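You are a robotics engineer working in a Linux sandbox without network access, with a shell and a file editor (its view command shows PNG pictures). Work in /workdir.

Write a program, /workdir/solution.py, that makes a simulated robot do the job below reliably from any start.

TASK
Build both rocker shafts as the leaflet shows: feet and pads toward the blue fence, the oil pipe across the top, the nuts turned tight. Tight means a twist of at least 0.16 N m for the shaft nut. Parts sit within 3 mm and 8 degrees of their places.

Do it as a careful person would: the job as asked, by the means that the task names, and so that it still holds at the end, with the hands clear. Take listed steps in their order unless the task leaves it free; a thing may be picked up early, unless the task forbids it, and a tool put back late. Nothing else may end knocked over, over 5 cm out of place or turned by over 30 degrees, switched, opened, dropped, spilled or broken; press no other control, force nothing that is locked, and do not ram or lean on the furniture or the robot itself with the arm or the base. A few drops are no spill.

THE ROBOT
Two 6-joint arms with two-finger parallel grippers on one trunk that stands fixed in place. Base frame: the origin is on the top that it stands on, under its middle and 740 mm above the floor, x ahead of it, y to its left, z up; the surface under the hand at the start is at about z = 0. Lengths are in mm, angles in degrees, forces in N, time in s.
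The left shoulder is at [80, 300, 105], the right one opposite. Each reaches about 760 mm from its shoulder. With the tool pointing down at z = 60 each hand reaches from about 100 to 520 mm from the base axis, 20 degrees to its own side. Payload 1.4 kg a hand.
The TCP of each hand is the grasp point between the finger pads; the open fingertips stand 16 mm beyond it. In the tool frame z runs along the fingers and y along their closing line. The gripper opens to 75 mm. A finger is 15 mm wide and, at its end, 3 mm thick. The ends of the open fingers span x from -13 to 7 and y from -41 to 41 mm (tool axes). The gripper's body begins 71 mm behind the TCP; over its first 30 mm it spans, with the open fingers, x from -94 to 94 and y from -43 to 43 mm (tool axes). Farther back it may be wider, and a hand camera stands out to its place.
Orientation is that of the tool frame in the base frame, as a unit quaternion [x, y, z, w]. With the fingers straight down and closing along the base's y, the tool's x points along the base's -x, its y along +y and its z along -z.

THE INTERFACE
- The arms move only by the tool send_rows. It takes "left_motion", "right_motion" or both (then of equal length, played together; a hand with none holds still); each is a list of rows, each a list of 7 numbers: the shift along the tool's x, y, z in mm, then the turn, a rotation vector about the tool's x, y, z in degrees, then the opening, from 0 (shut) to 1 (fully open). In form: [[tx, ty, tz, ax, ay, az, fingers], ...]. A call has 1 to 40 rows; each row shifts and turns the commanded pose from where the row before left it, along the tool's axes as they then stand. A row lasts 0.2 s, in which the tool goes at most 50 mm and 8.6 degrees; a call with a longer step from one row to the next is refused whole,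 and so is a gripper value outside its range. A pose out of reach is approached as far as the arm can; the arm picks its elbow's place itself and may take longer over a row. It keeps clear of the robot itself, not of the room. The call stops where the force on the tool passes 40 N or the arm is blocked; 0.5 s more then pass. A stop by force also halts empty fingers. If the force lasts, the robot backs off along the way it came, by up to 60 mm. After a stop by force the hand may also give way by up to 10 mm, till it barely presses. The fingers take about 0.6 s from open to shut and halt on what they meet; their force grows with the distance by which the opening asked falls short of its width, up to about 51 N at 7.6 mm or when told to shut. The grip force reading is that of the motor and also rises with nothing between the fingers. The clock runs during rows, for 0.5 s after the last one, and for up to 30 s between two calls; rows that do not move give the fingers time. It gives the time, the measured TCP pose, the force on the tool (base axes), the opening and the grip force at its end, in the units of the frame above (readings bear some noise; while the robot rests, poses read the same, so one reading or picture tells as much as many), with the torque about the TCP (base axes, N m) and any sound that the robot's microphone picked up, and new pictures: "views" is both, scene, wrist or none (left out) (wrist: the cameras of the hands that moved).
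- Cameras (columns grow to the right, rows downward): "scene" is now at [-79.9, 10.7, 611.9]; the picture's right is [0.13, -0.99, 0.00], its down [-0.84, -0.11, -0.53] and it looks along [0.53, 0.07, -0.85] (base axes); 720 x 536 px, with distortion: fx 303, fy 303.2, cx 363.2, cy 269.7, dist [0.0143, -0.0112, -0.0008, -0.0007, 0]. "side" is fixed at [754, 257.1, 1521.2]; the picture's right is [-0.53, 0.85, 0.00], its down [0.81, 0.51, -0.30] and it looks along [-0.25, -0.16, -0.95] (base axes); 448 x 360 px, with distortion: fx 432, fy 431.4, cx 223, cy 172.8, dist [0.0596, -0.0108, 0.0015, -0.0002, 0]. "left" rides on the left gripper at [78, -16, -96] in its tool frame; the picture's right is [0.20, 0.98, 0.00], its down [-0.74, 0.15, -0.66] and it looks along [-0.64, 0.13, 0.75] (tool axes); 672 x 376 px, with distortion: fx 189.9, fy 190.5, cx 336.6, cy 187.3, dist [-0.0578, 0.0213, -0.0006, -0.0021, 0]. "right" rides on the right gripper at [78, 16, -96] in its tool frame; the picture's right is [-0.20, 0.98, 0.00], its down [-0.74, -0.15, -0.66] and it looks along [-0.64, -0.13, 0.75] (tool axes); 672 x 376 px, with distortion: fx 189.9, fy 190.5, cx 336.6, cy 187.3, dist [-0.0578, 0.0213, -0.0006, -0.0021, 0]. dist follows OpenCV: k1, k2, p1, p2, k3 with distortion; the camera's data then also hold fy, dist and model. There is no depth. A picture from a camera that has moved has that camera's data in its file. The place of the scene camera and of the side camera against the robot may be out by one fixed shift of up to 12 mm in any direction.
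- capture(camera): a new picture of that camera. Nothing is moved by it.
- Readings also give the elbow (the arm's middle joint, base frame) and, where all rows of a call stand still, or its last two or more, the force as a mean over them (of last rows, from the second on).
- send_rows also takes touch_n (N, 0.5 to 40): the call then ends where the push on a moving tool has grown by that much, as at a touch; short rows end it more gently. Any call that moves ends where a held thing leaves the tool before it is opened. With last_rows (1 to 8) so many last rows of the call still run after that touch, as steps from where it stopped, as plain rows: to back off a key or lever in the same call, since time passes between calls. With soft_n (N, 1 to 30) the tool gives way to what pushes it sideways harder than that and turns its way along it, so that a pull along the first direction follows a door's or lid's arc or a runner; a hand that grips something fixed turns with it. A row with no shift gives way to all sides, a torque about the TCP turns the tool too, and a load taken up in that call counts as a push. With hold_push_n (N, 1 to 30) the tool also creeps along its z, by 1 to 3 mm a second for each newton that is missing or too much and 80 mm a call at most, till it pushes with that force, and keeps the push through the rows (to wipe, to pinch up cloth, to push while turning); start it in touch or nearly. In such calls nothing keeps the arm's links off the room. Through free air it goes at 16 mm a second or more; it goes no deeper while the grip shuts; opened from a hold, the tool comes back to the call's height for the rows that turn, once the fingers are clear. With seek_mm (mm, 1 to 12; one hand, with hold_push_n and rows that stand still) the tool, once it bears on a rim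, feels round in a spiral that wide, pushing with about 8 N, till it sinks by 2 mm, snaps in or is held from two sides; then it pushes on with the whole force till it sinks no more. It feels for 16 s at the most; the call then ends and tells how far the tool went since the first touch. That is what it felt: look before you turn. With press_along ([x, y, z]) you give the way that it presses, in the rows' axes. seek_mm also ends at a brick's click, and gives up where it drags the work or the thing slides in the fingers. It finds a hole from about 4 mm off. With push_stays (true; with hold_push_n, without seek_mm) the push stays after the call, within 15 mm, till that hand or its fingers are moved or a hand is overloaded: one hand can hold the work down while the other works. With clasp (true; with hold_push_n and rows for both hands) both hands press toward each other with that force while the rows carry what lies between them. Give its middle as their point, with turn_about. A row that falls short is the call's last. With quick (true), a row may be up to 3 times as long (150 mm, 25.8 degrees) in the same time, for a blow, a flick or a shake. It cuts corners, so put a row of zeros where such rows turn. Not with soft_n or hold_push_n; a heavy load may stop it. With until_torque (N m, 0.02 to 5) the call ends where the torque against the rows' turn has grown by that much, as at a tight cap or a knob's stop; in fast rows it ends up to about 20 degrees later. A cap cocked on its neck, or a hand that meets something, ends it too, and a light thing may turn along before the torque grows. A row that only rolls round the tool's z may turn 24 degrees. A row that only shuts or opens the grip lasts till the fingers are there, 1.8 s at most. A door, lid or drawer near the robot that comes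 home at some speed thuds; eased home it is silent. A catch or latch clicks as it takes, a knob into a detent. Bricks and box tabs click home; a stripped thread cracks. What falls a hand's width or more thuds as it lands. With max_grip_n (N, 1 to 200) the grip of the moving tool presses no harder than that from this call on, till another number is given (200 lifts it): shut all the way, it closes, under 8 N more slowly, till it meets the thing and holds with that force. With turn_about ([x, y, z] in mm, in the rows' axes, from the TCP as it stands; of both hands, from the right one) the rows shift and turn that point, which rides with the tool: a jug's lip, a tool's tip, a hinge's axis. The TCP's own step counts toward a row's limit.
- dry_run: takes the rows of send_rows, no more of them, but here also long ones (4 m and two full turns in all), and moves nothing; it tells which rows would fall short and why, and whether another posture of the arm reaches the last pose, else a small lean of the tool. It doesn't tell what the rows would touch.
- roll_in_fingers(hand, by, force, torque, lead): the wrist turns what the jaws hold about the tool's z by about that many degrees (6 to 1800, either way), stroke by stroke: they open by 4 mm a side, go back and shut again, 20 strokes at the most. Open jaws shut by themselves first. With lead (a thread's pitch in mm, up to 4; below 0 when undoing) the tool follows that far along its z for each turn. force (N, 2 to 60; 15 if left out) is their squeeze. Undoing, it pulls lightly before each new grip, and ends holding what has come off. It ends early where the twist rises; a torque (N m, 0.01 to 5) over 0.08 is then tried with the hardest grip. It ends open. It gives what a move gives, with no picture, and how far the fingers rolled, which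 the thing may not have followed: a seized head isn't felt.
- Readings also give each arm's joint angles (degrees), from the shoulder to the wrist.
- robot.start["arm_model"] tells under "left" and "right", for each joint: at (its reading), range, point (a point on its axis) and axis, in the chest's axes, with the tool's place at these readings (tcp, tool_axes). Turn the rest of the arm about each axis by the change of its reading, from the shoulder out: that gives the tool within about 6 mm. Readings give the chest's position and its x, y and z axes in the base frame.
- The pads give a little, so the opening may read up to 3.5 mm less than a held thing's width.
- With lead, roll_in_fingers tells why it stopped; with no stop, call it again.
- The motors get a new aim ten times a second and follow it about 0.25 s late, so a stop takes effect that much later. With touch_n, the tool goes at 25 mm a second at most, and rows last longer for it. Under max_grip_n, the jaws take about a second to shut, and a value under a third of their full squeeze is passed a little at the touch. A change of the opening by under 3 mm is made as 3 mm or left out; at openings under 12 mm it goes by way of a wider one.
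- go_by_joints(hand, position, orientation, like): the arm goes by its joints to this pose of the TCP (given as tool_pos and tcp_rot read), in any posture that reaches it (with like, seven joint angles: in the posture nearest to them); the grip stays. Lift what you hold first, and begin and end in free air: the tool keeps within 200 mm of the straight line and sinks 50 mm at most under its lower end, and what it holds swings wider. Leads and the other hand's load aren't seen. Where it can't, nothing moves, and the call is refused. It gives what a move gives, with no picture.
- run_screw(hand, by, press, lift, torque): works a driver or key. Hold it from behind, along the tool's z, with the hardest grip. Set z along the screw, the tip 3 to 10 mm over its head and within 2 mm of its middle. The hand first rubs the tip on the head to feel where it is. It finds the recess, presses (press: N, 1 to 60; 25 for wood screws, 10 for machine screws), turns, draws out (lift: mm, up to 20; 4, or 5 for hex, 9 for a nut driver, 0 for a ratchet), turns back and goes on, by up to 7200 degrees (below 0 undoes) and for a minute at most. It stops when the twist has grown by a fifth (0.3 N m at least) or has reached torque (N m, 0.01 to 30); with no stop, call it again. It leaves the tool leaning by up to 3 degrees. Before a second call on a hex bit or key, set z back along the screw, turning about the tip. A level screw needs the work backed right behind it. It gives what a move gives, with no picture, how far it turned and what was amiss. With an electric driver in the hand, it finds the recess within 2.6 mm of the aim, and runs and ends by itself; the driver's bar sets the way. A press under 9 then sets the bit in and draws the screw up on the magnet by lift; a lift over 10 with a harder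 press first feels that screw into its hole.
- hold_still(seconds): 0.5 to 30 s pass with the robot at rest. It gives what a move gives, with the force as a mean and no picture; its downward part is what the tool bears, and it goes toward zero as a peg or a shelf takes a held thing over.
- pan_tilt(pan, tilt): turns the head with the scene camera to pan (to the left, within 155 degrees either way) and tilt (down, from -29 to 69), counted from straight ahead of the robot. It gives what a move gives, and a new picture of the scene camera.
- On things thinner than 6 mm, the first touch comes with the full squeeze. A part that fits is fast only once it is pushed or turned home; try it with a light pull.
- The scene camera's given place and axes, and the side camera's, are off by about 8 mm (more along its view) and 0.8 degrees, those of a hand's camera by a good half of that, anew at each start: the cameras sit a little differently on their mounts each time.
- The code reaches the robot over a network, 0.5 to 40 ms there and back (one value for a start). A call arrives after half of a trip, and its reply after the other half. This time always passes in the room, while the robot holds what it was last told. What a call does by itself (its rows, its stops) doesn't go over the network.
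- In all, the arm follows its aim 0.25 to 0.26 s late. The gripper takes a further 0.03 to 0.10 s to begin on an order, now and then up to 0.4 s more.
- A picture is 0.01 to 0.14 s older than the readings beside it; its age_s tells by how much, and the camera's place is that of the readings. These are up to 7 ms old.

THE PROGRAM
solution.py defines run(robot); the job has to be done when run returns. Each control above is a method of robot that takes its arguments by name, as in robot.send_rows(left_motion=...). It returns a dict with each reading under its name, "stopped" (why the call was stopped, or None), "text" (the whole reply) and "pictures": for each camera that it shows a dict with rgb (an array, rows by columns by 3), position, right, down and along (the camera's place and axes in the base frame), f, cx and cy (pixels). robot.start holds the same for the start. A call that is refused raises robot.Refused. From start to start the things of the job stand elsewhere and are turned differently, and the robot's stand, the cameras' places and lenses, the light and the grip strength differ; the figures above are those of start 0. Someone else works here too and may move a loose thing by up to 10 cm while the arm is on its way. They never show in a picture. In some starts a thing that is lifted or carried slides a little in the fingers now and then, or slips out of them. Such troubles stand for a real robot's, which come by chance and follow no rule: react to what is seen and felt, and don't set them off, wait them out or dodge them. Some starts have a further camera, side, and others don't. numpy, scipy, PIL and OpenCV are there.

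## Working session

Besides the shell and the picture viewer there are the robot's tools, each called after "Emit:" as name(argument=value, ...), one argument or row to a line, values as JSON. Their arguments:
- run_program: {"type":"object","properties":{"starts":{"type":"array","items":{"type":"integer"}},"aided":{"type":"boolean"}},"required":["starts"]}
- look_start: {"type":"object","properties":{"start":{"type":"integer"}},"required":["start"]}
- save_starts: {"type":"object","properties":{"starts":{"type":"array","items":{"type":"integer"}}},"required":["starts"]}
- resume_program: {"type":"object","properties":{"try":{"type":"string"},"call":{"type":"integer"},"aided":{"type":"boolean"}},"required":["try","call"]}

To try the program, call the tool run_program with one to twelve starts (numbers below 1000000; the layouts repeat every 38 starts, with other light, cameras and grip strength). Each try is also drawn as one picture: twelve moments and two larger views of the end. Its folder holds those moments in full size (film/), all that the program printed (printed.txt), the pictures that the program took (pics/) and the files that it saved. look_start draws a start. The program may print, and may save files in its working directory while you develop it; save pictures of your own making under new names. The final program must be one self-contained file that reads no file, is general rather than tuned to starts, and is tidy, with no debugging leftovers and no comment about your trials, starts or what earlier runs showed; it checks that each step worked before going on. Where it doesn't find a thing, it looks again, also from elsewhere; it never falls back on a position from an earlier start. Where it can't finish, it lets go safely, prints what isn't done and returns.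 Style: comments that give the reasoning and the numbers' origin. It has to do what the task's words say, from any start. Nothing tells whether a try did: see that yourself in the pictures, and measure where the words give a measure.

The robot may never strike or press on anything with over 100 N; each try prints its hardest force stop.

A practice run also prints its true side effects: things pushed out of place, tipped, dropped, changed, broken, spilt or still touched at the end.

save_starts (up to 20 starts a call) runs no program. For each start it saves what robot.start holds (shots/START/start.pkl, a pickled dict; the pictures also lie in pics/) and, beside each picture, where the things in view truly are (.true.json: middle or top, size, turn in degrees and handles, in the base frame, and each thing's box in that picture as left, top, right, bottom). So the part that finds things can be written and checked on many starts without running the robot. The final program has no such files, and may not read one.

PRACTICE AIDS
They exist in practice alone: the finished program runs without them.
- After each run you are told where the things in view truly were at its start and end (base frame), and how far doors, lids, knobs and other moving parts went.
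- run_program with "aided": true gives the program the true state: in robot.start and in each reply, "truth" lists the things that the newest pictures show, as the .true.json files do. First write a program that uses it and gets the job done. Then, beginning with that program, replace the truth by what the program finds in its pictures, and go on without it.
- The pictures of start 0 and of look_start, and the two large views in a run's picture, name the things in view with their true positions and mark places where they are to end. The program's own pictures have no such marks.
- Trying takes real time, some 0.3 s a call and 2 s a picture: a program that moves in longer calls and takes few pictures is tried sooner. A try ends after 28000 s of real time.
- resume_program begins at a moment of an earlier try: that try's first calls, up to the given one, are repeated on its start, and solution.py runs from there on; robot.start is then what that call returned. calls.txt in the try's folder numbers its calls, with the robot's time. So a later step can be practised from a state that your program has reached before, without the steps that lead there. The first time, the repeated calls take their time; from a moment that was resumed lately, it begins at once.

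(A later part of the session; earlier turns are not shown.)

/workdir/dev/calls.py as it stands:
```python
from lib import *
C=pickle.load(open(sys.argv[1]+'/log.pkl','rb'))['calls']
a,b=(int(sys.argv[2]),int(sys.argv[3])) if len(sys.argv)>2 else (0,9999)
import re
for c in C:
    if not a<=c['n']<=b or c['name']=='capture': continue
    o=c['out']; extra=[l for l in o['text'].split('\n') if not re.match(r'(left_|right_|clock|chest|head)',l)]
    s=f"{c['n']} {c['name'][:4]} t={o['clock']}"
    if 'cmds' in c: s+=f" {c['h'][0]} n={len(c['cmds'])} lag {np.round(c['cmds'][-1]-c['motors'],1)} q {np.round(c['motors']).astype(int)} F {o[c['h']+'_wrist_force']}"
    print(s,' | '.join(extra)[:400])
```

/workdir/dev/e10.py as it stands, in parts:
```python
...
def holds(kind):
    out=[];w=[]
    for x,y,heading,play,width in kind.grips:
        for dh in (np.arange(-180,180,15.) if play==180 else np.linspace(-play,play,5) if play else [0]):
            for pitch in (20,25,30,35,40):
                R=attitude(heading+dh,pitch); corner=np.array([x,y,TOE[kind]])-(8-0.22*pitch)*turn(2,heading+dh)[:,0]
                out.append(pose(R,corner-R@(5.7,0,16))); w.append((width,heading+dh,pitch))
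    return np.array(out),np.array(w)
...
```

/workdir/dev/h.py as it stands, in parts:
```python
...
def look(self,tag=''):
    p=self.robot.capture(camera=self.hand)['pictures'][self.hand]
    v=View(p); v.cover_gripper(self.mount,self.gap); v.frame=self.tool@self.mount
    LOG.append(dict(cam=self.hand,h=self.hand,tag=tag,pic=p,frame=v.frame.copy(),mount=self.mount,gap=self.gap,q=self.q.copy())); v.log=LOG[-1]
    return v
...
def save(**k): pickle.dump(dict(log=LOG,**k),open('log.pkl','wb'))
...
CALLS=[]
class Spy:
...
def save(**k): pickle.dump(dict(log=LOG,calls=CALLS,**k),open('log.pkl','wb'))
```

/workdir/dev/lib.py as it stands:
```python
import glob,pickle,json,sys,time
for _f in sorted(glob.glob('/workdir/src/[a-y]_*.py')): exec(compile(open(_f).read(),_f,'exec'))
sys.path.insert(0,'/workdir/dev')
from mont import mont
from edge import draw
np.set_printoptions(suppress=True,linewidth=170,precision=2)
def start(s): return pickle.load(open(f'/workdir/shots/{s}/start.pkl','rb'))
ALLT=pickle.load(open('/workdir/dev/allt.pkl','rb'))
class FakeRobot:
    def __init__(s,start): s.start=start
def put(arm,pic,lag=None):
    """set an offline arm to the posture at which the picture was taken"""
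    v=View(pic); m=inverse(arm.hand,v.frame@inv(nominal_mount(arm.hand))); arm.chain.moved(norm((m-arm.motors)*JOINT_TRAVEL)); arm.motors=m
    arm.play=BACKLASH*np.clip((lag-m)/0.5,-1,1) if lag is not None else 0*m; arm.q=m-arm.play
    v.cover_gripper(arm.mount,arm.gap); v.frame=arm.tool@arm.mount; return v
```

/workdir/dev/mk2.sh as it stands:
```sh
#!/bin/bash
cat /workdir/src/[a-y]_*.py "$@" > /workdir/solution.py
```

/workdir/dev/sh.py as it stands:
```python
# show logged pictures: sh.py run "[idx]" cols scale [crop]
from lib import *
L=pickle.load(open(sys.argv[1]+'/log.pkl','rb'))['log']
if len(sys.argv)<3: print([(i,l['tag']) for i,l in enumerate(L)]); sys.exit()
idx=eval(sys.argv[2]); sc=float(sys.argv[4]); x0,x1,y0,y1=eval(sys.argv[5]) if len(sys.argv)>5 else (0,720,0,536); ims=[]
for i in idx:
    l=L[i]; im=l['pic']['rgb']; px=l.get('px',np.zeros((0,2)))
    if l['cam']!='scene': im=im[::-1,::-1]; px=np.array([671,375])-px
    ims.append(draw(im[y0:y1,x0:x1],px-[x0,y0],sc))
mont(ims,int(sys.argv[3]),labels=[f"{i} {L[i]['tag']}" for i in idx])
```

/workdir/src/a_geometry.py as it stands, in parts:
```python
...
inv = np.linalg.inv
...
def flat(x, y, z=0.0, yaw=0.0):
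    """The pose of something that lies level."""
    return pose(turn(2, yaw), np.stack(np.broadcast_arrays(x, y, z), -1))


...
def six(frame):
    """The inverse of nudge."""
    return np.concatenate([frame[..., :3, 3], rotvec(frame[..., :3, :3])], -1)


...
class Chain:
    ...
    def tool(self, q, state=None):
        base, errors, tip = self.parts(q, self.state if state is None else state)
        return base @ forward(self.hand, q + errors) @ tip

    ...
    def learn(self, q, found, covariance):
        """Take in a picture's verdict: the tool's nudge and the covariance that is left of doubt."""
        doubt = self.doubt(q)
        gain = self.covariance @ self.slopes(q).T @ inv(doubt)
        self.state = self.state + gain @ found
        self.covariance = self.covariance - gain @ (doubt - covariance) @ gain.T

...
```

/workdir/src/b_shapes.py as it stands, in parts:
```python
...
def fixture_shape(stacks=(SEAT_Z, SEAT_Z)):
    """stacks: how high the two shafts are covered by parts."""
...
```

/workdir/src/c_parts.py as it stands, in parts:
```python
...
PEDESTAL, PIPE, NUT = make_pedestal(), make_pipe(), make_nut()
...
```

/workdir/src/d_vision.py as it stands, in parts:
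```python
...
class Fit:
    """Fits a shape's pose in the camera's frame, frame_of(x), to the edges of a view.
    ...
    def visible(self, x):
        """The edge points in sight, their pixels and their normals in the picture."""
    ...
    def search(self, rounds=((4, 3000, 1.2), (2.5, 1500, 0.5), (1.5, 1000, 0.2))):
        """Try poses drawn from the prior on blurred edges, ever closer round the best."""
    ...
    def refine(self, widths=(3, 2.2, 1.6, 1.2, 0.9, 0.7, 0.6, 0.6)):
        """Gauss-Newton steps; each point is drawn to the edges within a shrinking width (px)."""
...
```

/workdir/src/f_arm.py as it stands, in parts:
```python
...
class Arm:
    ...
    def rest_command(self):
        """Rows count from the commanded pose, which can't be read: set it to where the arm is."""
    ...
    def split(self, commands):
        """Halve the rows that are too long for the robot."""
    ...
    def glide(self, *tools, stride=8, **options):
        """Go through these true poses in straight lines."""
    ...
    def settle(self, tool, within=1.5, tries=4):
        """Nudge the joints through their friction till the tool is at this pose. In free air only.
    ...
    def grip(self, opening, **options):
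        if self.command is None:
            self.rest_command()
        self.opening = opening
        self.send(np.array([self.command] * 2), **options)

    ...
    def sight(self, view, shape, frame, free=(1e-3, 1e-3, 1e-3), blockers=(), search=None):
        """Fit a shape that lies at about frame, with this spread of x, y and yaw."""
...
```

View /workdir/v/m.png

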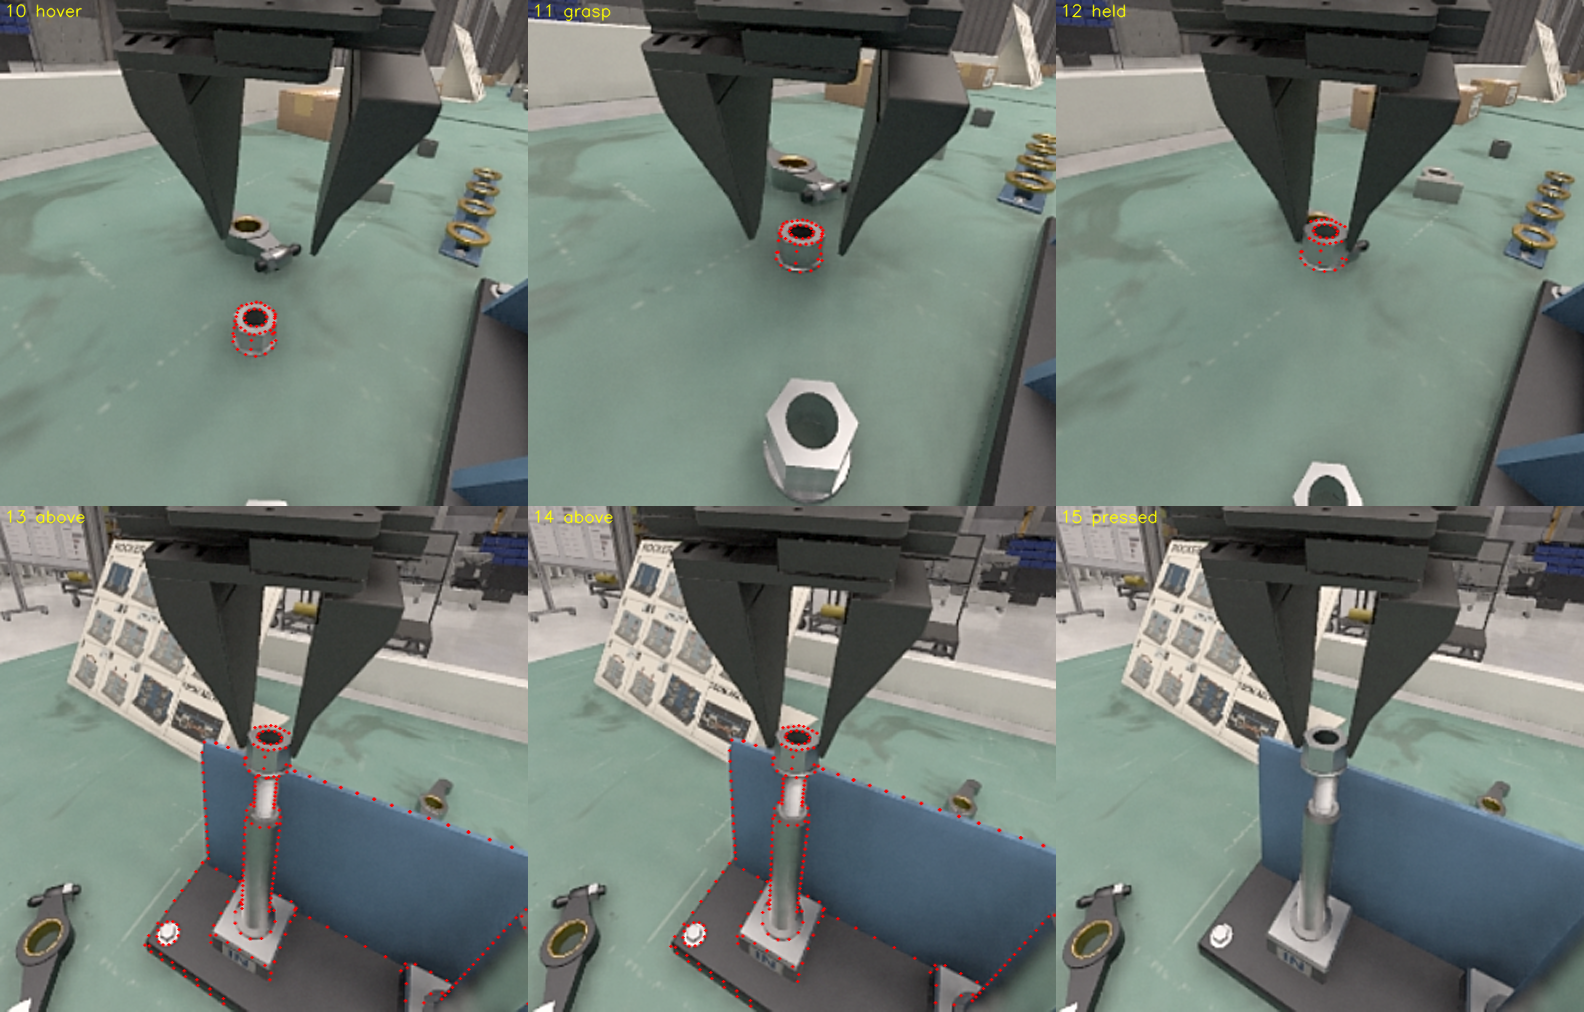

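```bash
cd /workdir/dev; python3 sh.py ../runs/017_start0; python3 sh.py ../runs/017_start0 "[10,11,12,14,15,16,17,18,19,20,21,22,23,24,25,26]" 4 3 "(270,400,160,280)"; python3 calls.py ../runs/017_start0 46 90 | cut -c1-200; cat ../runs/017_start0/printed.txt | tail -3; ls ../runs/017_start0
```

```text
[(0, 'cal'), (1, 'cal'), (2, 'cal'), (3, 'cal'), (4, 'cal'), (5, 'cal'), (6, 'cal'), (7, 'cal'), (8, 'cal'), (9, 'cal'), (10, 'hover'), (11, 'grasp'), (12, 'held'), (13, 'above'), (14, 'above'), (15, 'pressed'), (16, 'turned'), (17, 'open'), (18, 'turned'), (19, 'open'), (20, 'turned'), (21, 'open'), (22, 'turned'), (23, 'open'), (24, 'turned'), (25, 'open'), (26, 'turned'), (27, 'open')]
46 send t=99.5 l n=23 lag [ 0.1  1.  -1.   0.3  0.4  1.2] q [-28  15  71  84  21  67] F [-5.0, 1.7, -2.9] left joints allow a turn about the tool's z of: [40.0, -200.0]
48 go_b t=100.2 
49 send t=101.4 l n=2 lag [ 0.1  0.1 -0.1  0.1 -0.   0.1] q [-28  14  72  84  21  67] F [2.6, -0.2, 1.3] left joints allow a turn about the tool's z of: [50.0, -190.0]
51 send t=105.7 l n=19 lag [-0.5  0.7 -0.8  0.7 -0.7 -0.8] q [-34  13  74  78 -12 -44] F [-2.2, 3.3, -2.9] left joints allow a turn about the tool's z of: [170.0, -70.0]
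52 send t=106.8 l n=2 lag [-0.4  0.8 -0.8  0.5 -0.3 -0.5] q [-34  13  74  78 -13 -45] F [-2.9, 3.8, 0.1] left joints allow a turn about the tool's z of: [170.0, -70.0]
53 send t=112.0 l n=23 lag [ 0.3  1.4 -1.4  0.9  0.3  1.1] q [-28  14  72  83  21  67] F [-7.0, 2.2, 0.4] left joints allow a turn about the tool's z of: [40.0, -200.0]
55 go_b t=112.7 
56 send t=113.8 l n=2 lag [ 0.1 -0.2  0.3 -0.3 -0.1 -0.2] q [-28  14  72  83  21  67] F [-0.5, -0.5, 0.2] left joints allow a turn about the tool's z of: [50.0, -190.0]
58 send t=118.2 l n=19 lag [-0.4  1.  -1.2  0.7 -0.9 -0.6] q [-34  12  74  79 -12 -45] F [-3.4, 4.1, -4.9] left joints allow a turn about the tool's z of: [170.0, -70.0]
59 send t=119.3 l n=2 lag [-0.4  0.8 -0.9  0.3 -0.7 -0.6] q [-34  13  73  79 -12 -45] F [-4.7, 4.7, 1.0] left joints allow a turn about the tool's z of: [170.0, -70.0]
60 send t=124.5 l n=23 lag [ 0.2  1.  -0.7  0.3  0.7  1.4] q [-28  14  71  84  21  67] F [-5.7, 2.5, 0.6] left joints allow a turn about the tool's z of: [40.0, -200.0]
62 go_b t=125.2 
63 send t=126.3 l n=2 lag [ 0.1  0.   0.  -0.   0.1 -0. ] q [-28  14  71  84  21  67] F [-0.6, 0.7, -0.1] left joints allow a turn about the tool's z of: [50.0, -190.0]
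65 send t=130.7 l n=19 lag [-0.3  1.  -1.3  1.  -0.6 -0.6] q [-34  13  74  79 -13 -45] F [-2.3, 2.6, -3.9] left joints allow a turn about the tool's z of: [170.0, -70.0]
66 send t=131.8 l n=2 lag [-0.2  1.  -1.4  0.5 -0.4 -0.4] q [-34  13  74  79 -13 -45] F [-4.2, 3.4, -0.7] left joints allow a turn about the tool's z of: [170.0, -70.0]
67 send t=136.9 l n=23 lag [ 0.2  1.1 -0.8  0.3  0.7  1.2] q [-28  14  71  84  21  67] F [-4.7, 1.5, -0.5] left joints allow a turn about the tool's z of: [40.0, -200.0]
69 go_b t=137.7 
70 send t=138.8 l n=2 lag [ 0.1 -0.1  0.2 -0.2  0.  -0.1] q [-28  14  71  84  21  67] F [0.7, 1.1, 0.8] left joints allow a turn about the tool's z of: [50.0, -190.0]
72 send t=143.2 l n=19 lag [-0.3  0.9 -1.   0.6 -0.5 -0.7] q [-34  13  73  79 -13 -45] F [-3.2, 3.1, -3.0] left joints allow a turn about the tool's z of: [170.0, -70.0]
73 send t=144.3 l n=2 lag [-0.2  0.9 -1.   0.3 -0.5 -0.5] q [-34  13  73  79 -13 -45] F [-4.9, 5.0, 0.5] left joints allow a turn about the tool's z of: [170.0, -70.0]
74 send t=149.5 l n=23 lag [ 0.2  1.2 -1.   0.4  0.7  1.3] q [-28  14  71  84  21  67] F [-4.5, 1.7, -0.5] left joints allow a turn about the tool's z of: [40.0, -200.0]
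76 go_b t=150.2 
77 send t=151.3 l n=2 lag [ 0.1  0.1 -0.   0.   0.1  0.1] q [-28  14  71  84  21  67] F [0.5, -0.7, 0.0] left joints allow a turn about the tool's z of: [50.0, -190.0]
79 send t=155.7 l n=19 lag [-0.3  0.7 -0.7  0.3 -0.4 -0.6] q [-34  13  73  80 -13 -45] F [-4.3, 4.2, -4.9] left joints allow a turn about the tool's z of: [170.0, -70.0]
80 send t=156.8 l n=2 lag [-0.3  0.7 -0.6  0.2 -0.3 -0.5] q [-34  13  72  80 -13 -45] F [-4.4, 3.9, -0.3] left joints allow a turn about the tool's z of: [170.0, -70.0]
81 send t=162.0 l n=23 lag [ 0.6  1.  -0.7  0.5  0.6  1.2] q [-28  15  70  84  21  67] F [-7.3, 2.2, -0.8] left joints allow a turn about the tool's z of: [40.0, -200.0]
83 go_b t=162.7 
84 send t=163.8 l n=2 lag [ 0.   0.1 -0.1  0.1 -0.1 -0. ] q [-28  15  70  84  21  67] F [0.7, -0.4, 1.2] left joints allow a turn about the tool's z of: [50.0, -190.0]
86 send t=168.2 l n=19 lag [-0.5  0.7 -0.7  0.5 -0.6 -0.6] q [-34  13  72  80 -13 -45] F [-3.8, 4.1, -5.0] left joints allow a turn about the tool's z of: [170.0, -70.0]
87 send t=169.3 l n=2 lag [-0.4  0.7 -0.7  0.5 -0.5 -0.4] q [-34  13  72  80 -13 -45] F [-2.4, 3.7, -2.1] left joints allow a turn about the tool's z of: [170.0, -70.0]
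gap 17.7 [  1.34  -0.57 173.73   0.04  -0.37   0.17]
turned [  1.9    0.33 173.21   0.36  -0.35   0.31] [-7.3  2.2 -0.8] [ 0.   -0.04  0.07]
gap 0.0 [  1.52  -1.43 175.22  -0.29  -0.3    0.25]
calls.txt
film
film.png
log.pkl
pics
printed.txt
solution.py
state.pkl
```

View /workdir/v/m.png

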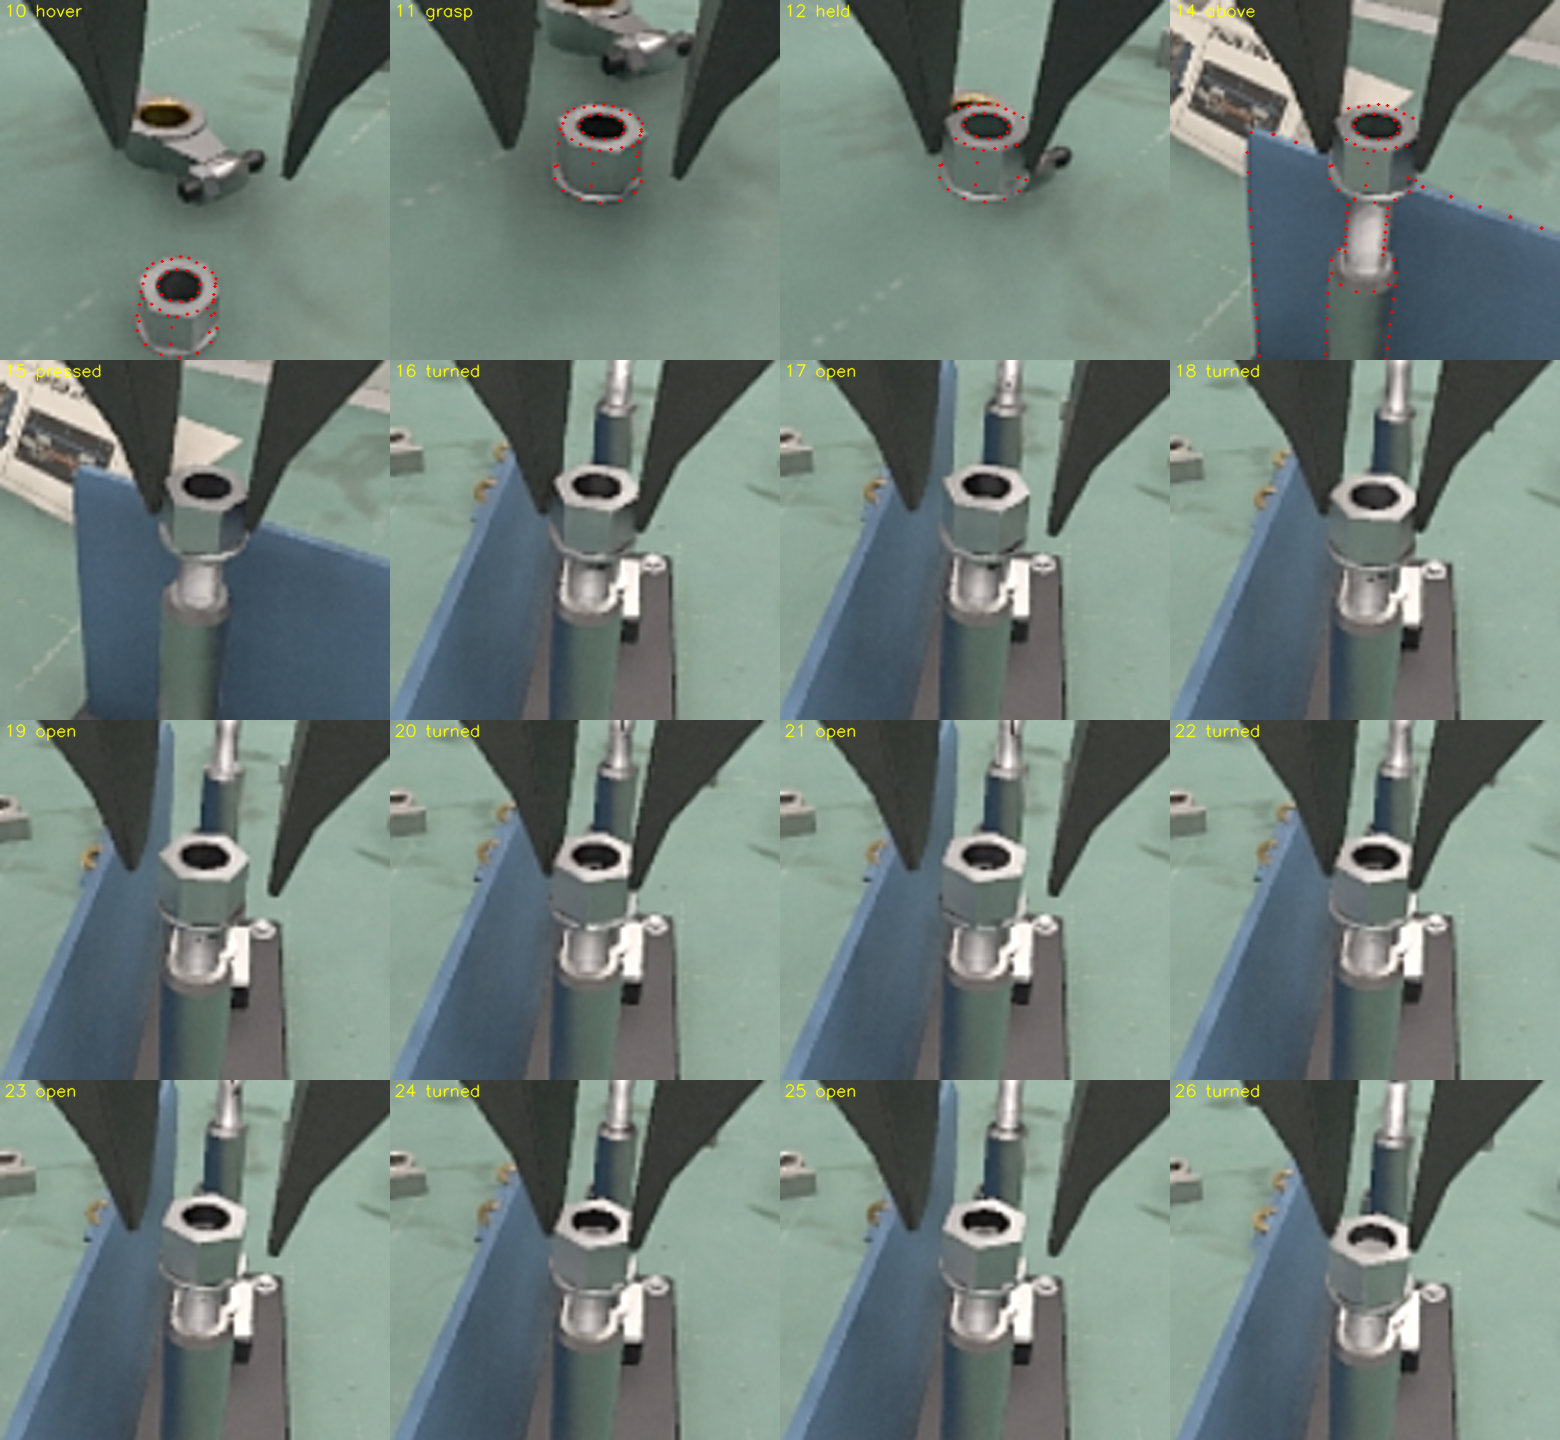

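```bash
cd /workdir; cat > dev/e12.py <<'EOF'
def run(robot):
    robot=Spy(robot); F,hand,ch,mount,hold,n=pickle.load(open('/workdir/runs/017_start0/state.pkl','rb'))
    arm=Arm(robot,hand); vars(arm.chain).update(ch); arm.mount=mount; arm.opening=0
    seat=F@flat(-65,0,0); H=NUT.holds[3]; head=105; hold=H.tool
    at=lambda z,h=head:seat@flat(0,0,z,h)@hold
    off=lambda h:six(inv(seat@flat(0,0,0,h))@arm.tool@inv(hold))
    z=169; stops=0
    try:
        for k in range(45):
            st=arm.glide(*[at(z-1.5,h) for h in np.arange(head-10,head-111,-10)],stride=45,until_torque=0.25+0.25*stops)
            c=[c for c in CALLS if c['name']=='send_rows'][-1]['out']
            o=off(head-110); print(k,'turned',o,c['left_wrist_torque'],c['stopped'],[l for l in c['text'].split('\n') if 'sound' in l or 'hear' in l])
            z-=0.6*(not st); h=head-110+o[5]; stops+=st
            if stops==4: break
            if not st: arm.rest_command()
            arm.grip(30)
            arm.glide(*[at(z,a) for a in np.linspace(h,head,12)],stride=48)
            if k%3==0 or st:
                v=arm.look('open'); f=arm.sight(v,fixture_shape((150,40)),F); arm.learn(f)
                C=inv(v.frame)@seat@flat(0,0,z,head+30); f=Fit(v,NUT.shape,lambda x:C@flat(x[...,0],x[...,1],x[...,2],x[...,3]),[0.5,0.5,2,15]).search(((1.5,1500,1),)).refine((1.5,1.2,0.9,0.7,0.6,0.6)); v.log['px']=f.visible(f.x)[1]
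                z+=f.x[2]; print('   seen',f.x,round(f.support,2),round(z,1))
            arm.settle(at(z),2,2); arm.grip(0); print('   gap',arm.gap,off(head))
            if arm.gap<10: break
        arm.grip(40)
    finally: save(F=F)
EOF
dev/mk2.sh dev/h.py dev/e12.py; python3 -c "
import pickle;print(pickle.load(open('runs/017_start0/state.pkl','rb'))[-1])"; sed -n 40,48p runs/017_start0/calls.txt | cut -c1-150
```

```text
45
40 89.7 s capture
41 91.0 s send_rows
42 91.0 s capture
43 92.2 s send_rows
44 94.3 s send_rows
45 94.3 s capture
46 99.5 s send_rows
47 99.5 s capture
48 100.2 s go_by_joints
```

Emit:
resume_program(
  try="017_start0",
  call=44,
)

```text
start 0: the program ran to its end; ended at 376 s after 126 calls; force stops 0; side effects: none; picture: runs/018_start0/film.png
truly, at the start (base frame, mm): shaft pedestal middle [134.0, -130.0, 11.0], turned -16.0 degrees; thrust washer middle [450.0, -127.0, 14.0], turned -90.0 degrees; inlet rocker middle [592.0, -18.0, 8.0], turned 168.0 degrees; spacer sleeve middle [536.0, -386.0, 12.0], turned -102.0 degrees; inlet rocker middle [264.0, 412.0, 8.0], turned 99.0 degrees; thrust washer middle [450.0, -189.0, 14.0], turned -90.0 degrees; shaft pedestal middle [183.0, -224.0, 11.0], turned -79.0 degrees; shaft pedestal middle [553.0, -175.0, 11.0], turned 27.0 degrees; thrust washer middle [450.0, -251.0, 14.0], turned -90.0 degrees; exhaust rocker middle [99.0, 154.0, 8.0], turned 36.0 degrees; spacer sleeve middle [372.0, -162.0, 12.0], turned 86.0 degrees; exhaust rocker middle [279.0, 248.0, 8.0], turned 47.0 degrees; thrust washer middle [450.0, -313.0, 14.0], turned -90.0 degrees; shaft pedestal middle [282.0, -332.0, 11.0], turned -14.0 degrees; oil pipe middle [170.0, -12.0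, 12.0], turned 139.0 degrees; shaft nut middle [523.0, 48.0, 8.0], turned -61.0 degrees
truly, at the end (base frame, mm): shaft pedestal middle [134.0, -130.0, 11.0], turned -16.0 degrees; thrust washer middle [450.0, -127.0, 14.0], turned -90.0 degrees; inlet rocker middle [592.0, -18.0, 8.0], turned 168.0 degrees; spacer sleeve middle [536.0, -386.0, 12.0], turned -102.0 degrees; inlet rocker middle [264.0, 412.0, 8.0], turned 99.0 degrees; thrust washer middle [450.0, -189.0, 14.0], turned -90.0 degrees; shaft pedestal middle [183.0, -224.0, 11.0], turned -79.0 degrees; shaft pedestal middle [553.0, -175.0, 11.0], turned 27.0 degrees; thrust washer middle [450.0, -251.0, 14.0], turned -90.0 degrees; exhaust rocker middle [99.0, 154.0, 8.0], turned 36.0 degrees; spacer sleeve middle [372.0, -162.0, 12.0], turned 86.0 degrees; exhaust rocker middle [279.0, 248.0, 8.0], turned 47.0 degrees; thrust washer middle [450.0, -313.0, 14.0], turned -90.0 degrees; shaft pedestal middle [282.0, -332.0, 11.0], turned -14.0 degrees; oil pipe middle [170.0, -12.0, 12.0], turned 139.0 degrees; shaft nut middle [360.0, 115.0, 166.0], turned 12.0 degrees
 0.01 -15.76] 0.68 162.8
   gap 18.2 [  0.86  -1.18 163.    -0.17  -0.34   0.13]
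10 turned [  0.18   0.13 162.46   0.1   -0.16   0.66] [0.04, 0.09, 0.05] None []
   gap 18.2 [  1.03  -0.56 163.75  -0.29  -0.58  -0.16]
11 turned [  0.46   0.6  163.2    0.27  -0.66   0.35] [0.07, 0.11, 0.07] None []
   gap 18.2 [  1.01  -0.4  163.16  -0.47  -0.37  -0.08]
12 turned [  0.84   0.36 162.42   0.    -0.59   0.46] [0.11, 0.08, 0.1] None []
   seen [ -0.36  -0.68   0.16 -16.88] 0.76 161.2
   gap 18.2 [  0.93  -0.96 162.81  -0.11  -0.42   0.32]
13 turned [  0.4    0.27 161.91   0.02  -0.58   0.51] [0.02, 0.12, 0.07] None []
   gap 18.2 [  0.55  -0.8  161.52  -0.28  -0.37   0.1 ]
14 turned [ -0.03   0.26 160.87  -0.09  -0.13   0.46] [0.12, 0.13, 0.07] None []
   gap 17.9 [  1.64  -0.53 161.11  -0.36  -0.51   0.08]
15 turned [  1.37   0.44 160.6    0.05  -0.64   0.65] [0.0, 0.08, 0.09] None []
   seen [ -0.43  -0.75   0.32 -16.65] 0.71 159.7
   gap 17.9 [  2.26  -1.   160.37  -0.14  -0.72   0.54]
16 turned [  1.59   0.05 159.63  -0.08  -0.53   0.05] [0.0, 0.03, 0.07] None []
   gap 18.2 [  0.55  -0.65 160.7   -0.33  -0.29   0.  ]
17 turned [  0.21   0.11 159.99   0.09  -0.44   0.28] [-0.02, 0.01, 0.1] None []
   gap 17.9 [  1.    -0.48 159.34  -0.47  -0.39   0.2 ]
18 turned [  1.07   0.8  159.54   0.23  -0.7   82.22] [0.2, -0.03, -0.27] stopped in row 6 (left hand): the torque grew by the amount asked; the commanded pose is now the measured one []
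   seen [-0.39 -0.8  -0.14  2.07] 0.64 158.4
   gap 20.8 [ -0.51  -0.23 160.09  -0.19  -0.02   0.39]
19 turned [  2.23   0.45 159.73  -1.03  -1.33  74.99] [0.09, -0.12, 0.12] stopped in row 9 (left hand): the torque grew by the amount asked; the commanded pose is now the measured one []
   seen [-0.48 -1.02 -0.05 -1.08] 0.66 158.3
   gap 20.8 [  0.96  -1.39 159.97  -0.39  -0.25  -0.03]
20 turned [  2.82  -0.21 159.61  -1.25  -1.66  71.95] [0.06, -0.1, 0.07] stopped in row 9 (left hand): the torque grew by the amount asked; the commanded pose is now the measured one []
   seen [-0.51 -0.97  0.05 -2.12] 0.65 158.4
   gap 20.8 [  0.22  -1.15 160.07  -0.34   0.02   0.04]
21 turned [  5.59   0.46 159.85  -0.42  -1.38   2.9 ] [0.11, -0.14, 0.66] None []
   seen [-0.48 -1.1   0.23 -1.4 ] 0.65 158.0
   gap 20.8 [ -0.55  -0.71 156.41  -0.09   0.2    0.12]
22 turned [ 14.42  11.35 163.6    1.55  -3.66  26.75] [-0.03, 0.05, -0.04] stopped in row 13 (left hand): the held thing left the tool; the commanded pose is now the measured one []
```

```bash
cd /workdir/dev
python3 calls.py ../runs/018_start0 0 999 | grep -v "allow a turn about the tool's z of: \[[-0-9., ]*\]$" | cut -c1-330 | grep -v go_b | head; python3 sh.py ../runs/010_start0 "[34,35,36,37,38,39]" 3 1.5 "(150,500,100,376)"
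```

```text
98 send t=333.2 left joints allow a turn about the tool's z of: [140.0, -100.0] | stopped in row 6 (left hand): the torque grew by the amount asked; the commanded pose is now the measured one
105 send t=342.1 left joints allow a turn about the tool's z of: [130.0, -110.0] | stopped in row 9 (left hand): the torque grew by the amount asked; the commanded pose is now the measured one
111 send t=349.9 left joints allow a turn about the tool's z of: [130.0, -110.0] | stopped in row 9 (left hand): the torque grew by the amount asked; the commanded pose is now the measured one
124 send t=374.2 left joints allow a turn about the tool's z of: [80.0, -160.0] | stopped in row 13 (left hand): the held thing left the tool; the commanded pose is now the measured one
```

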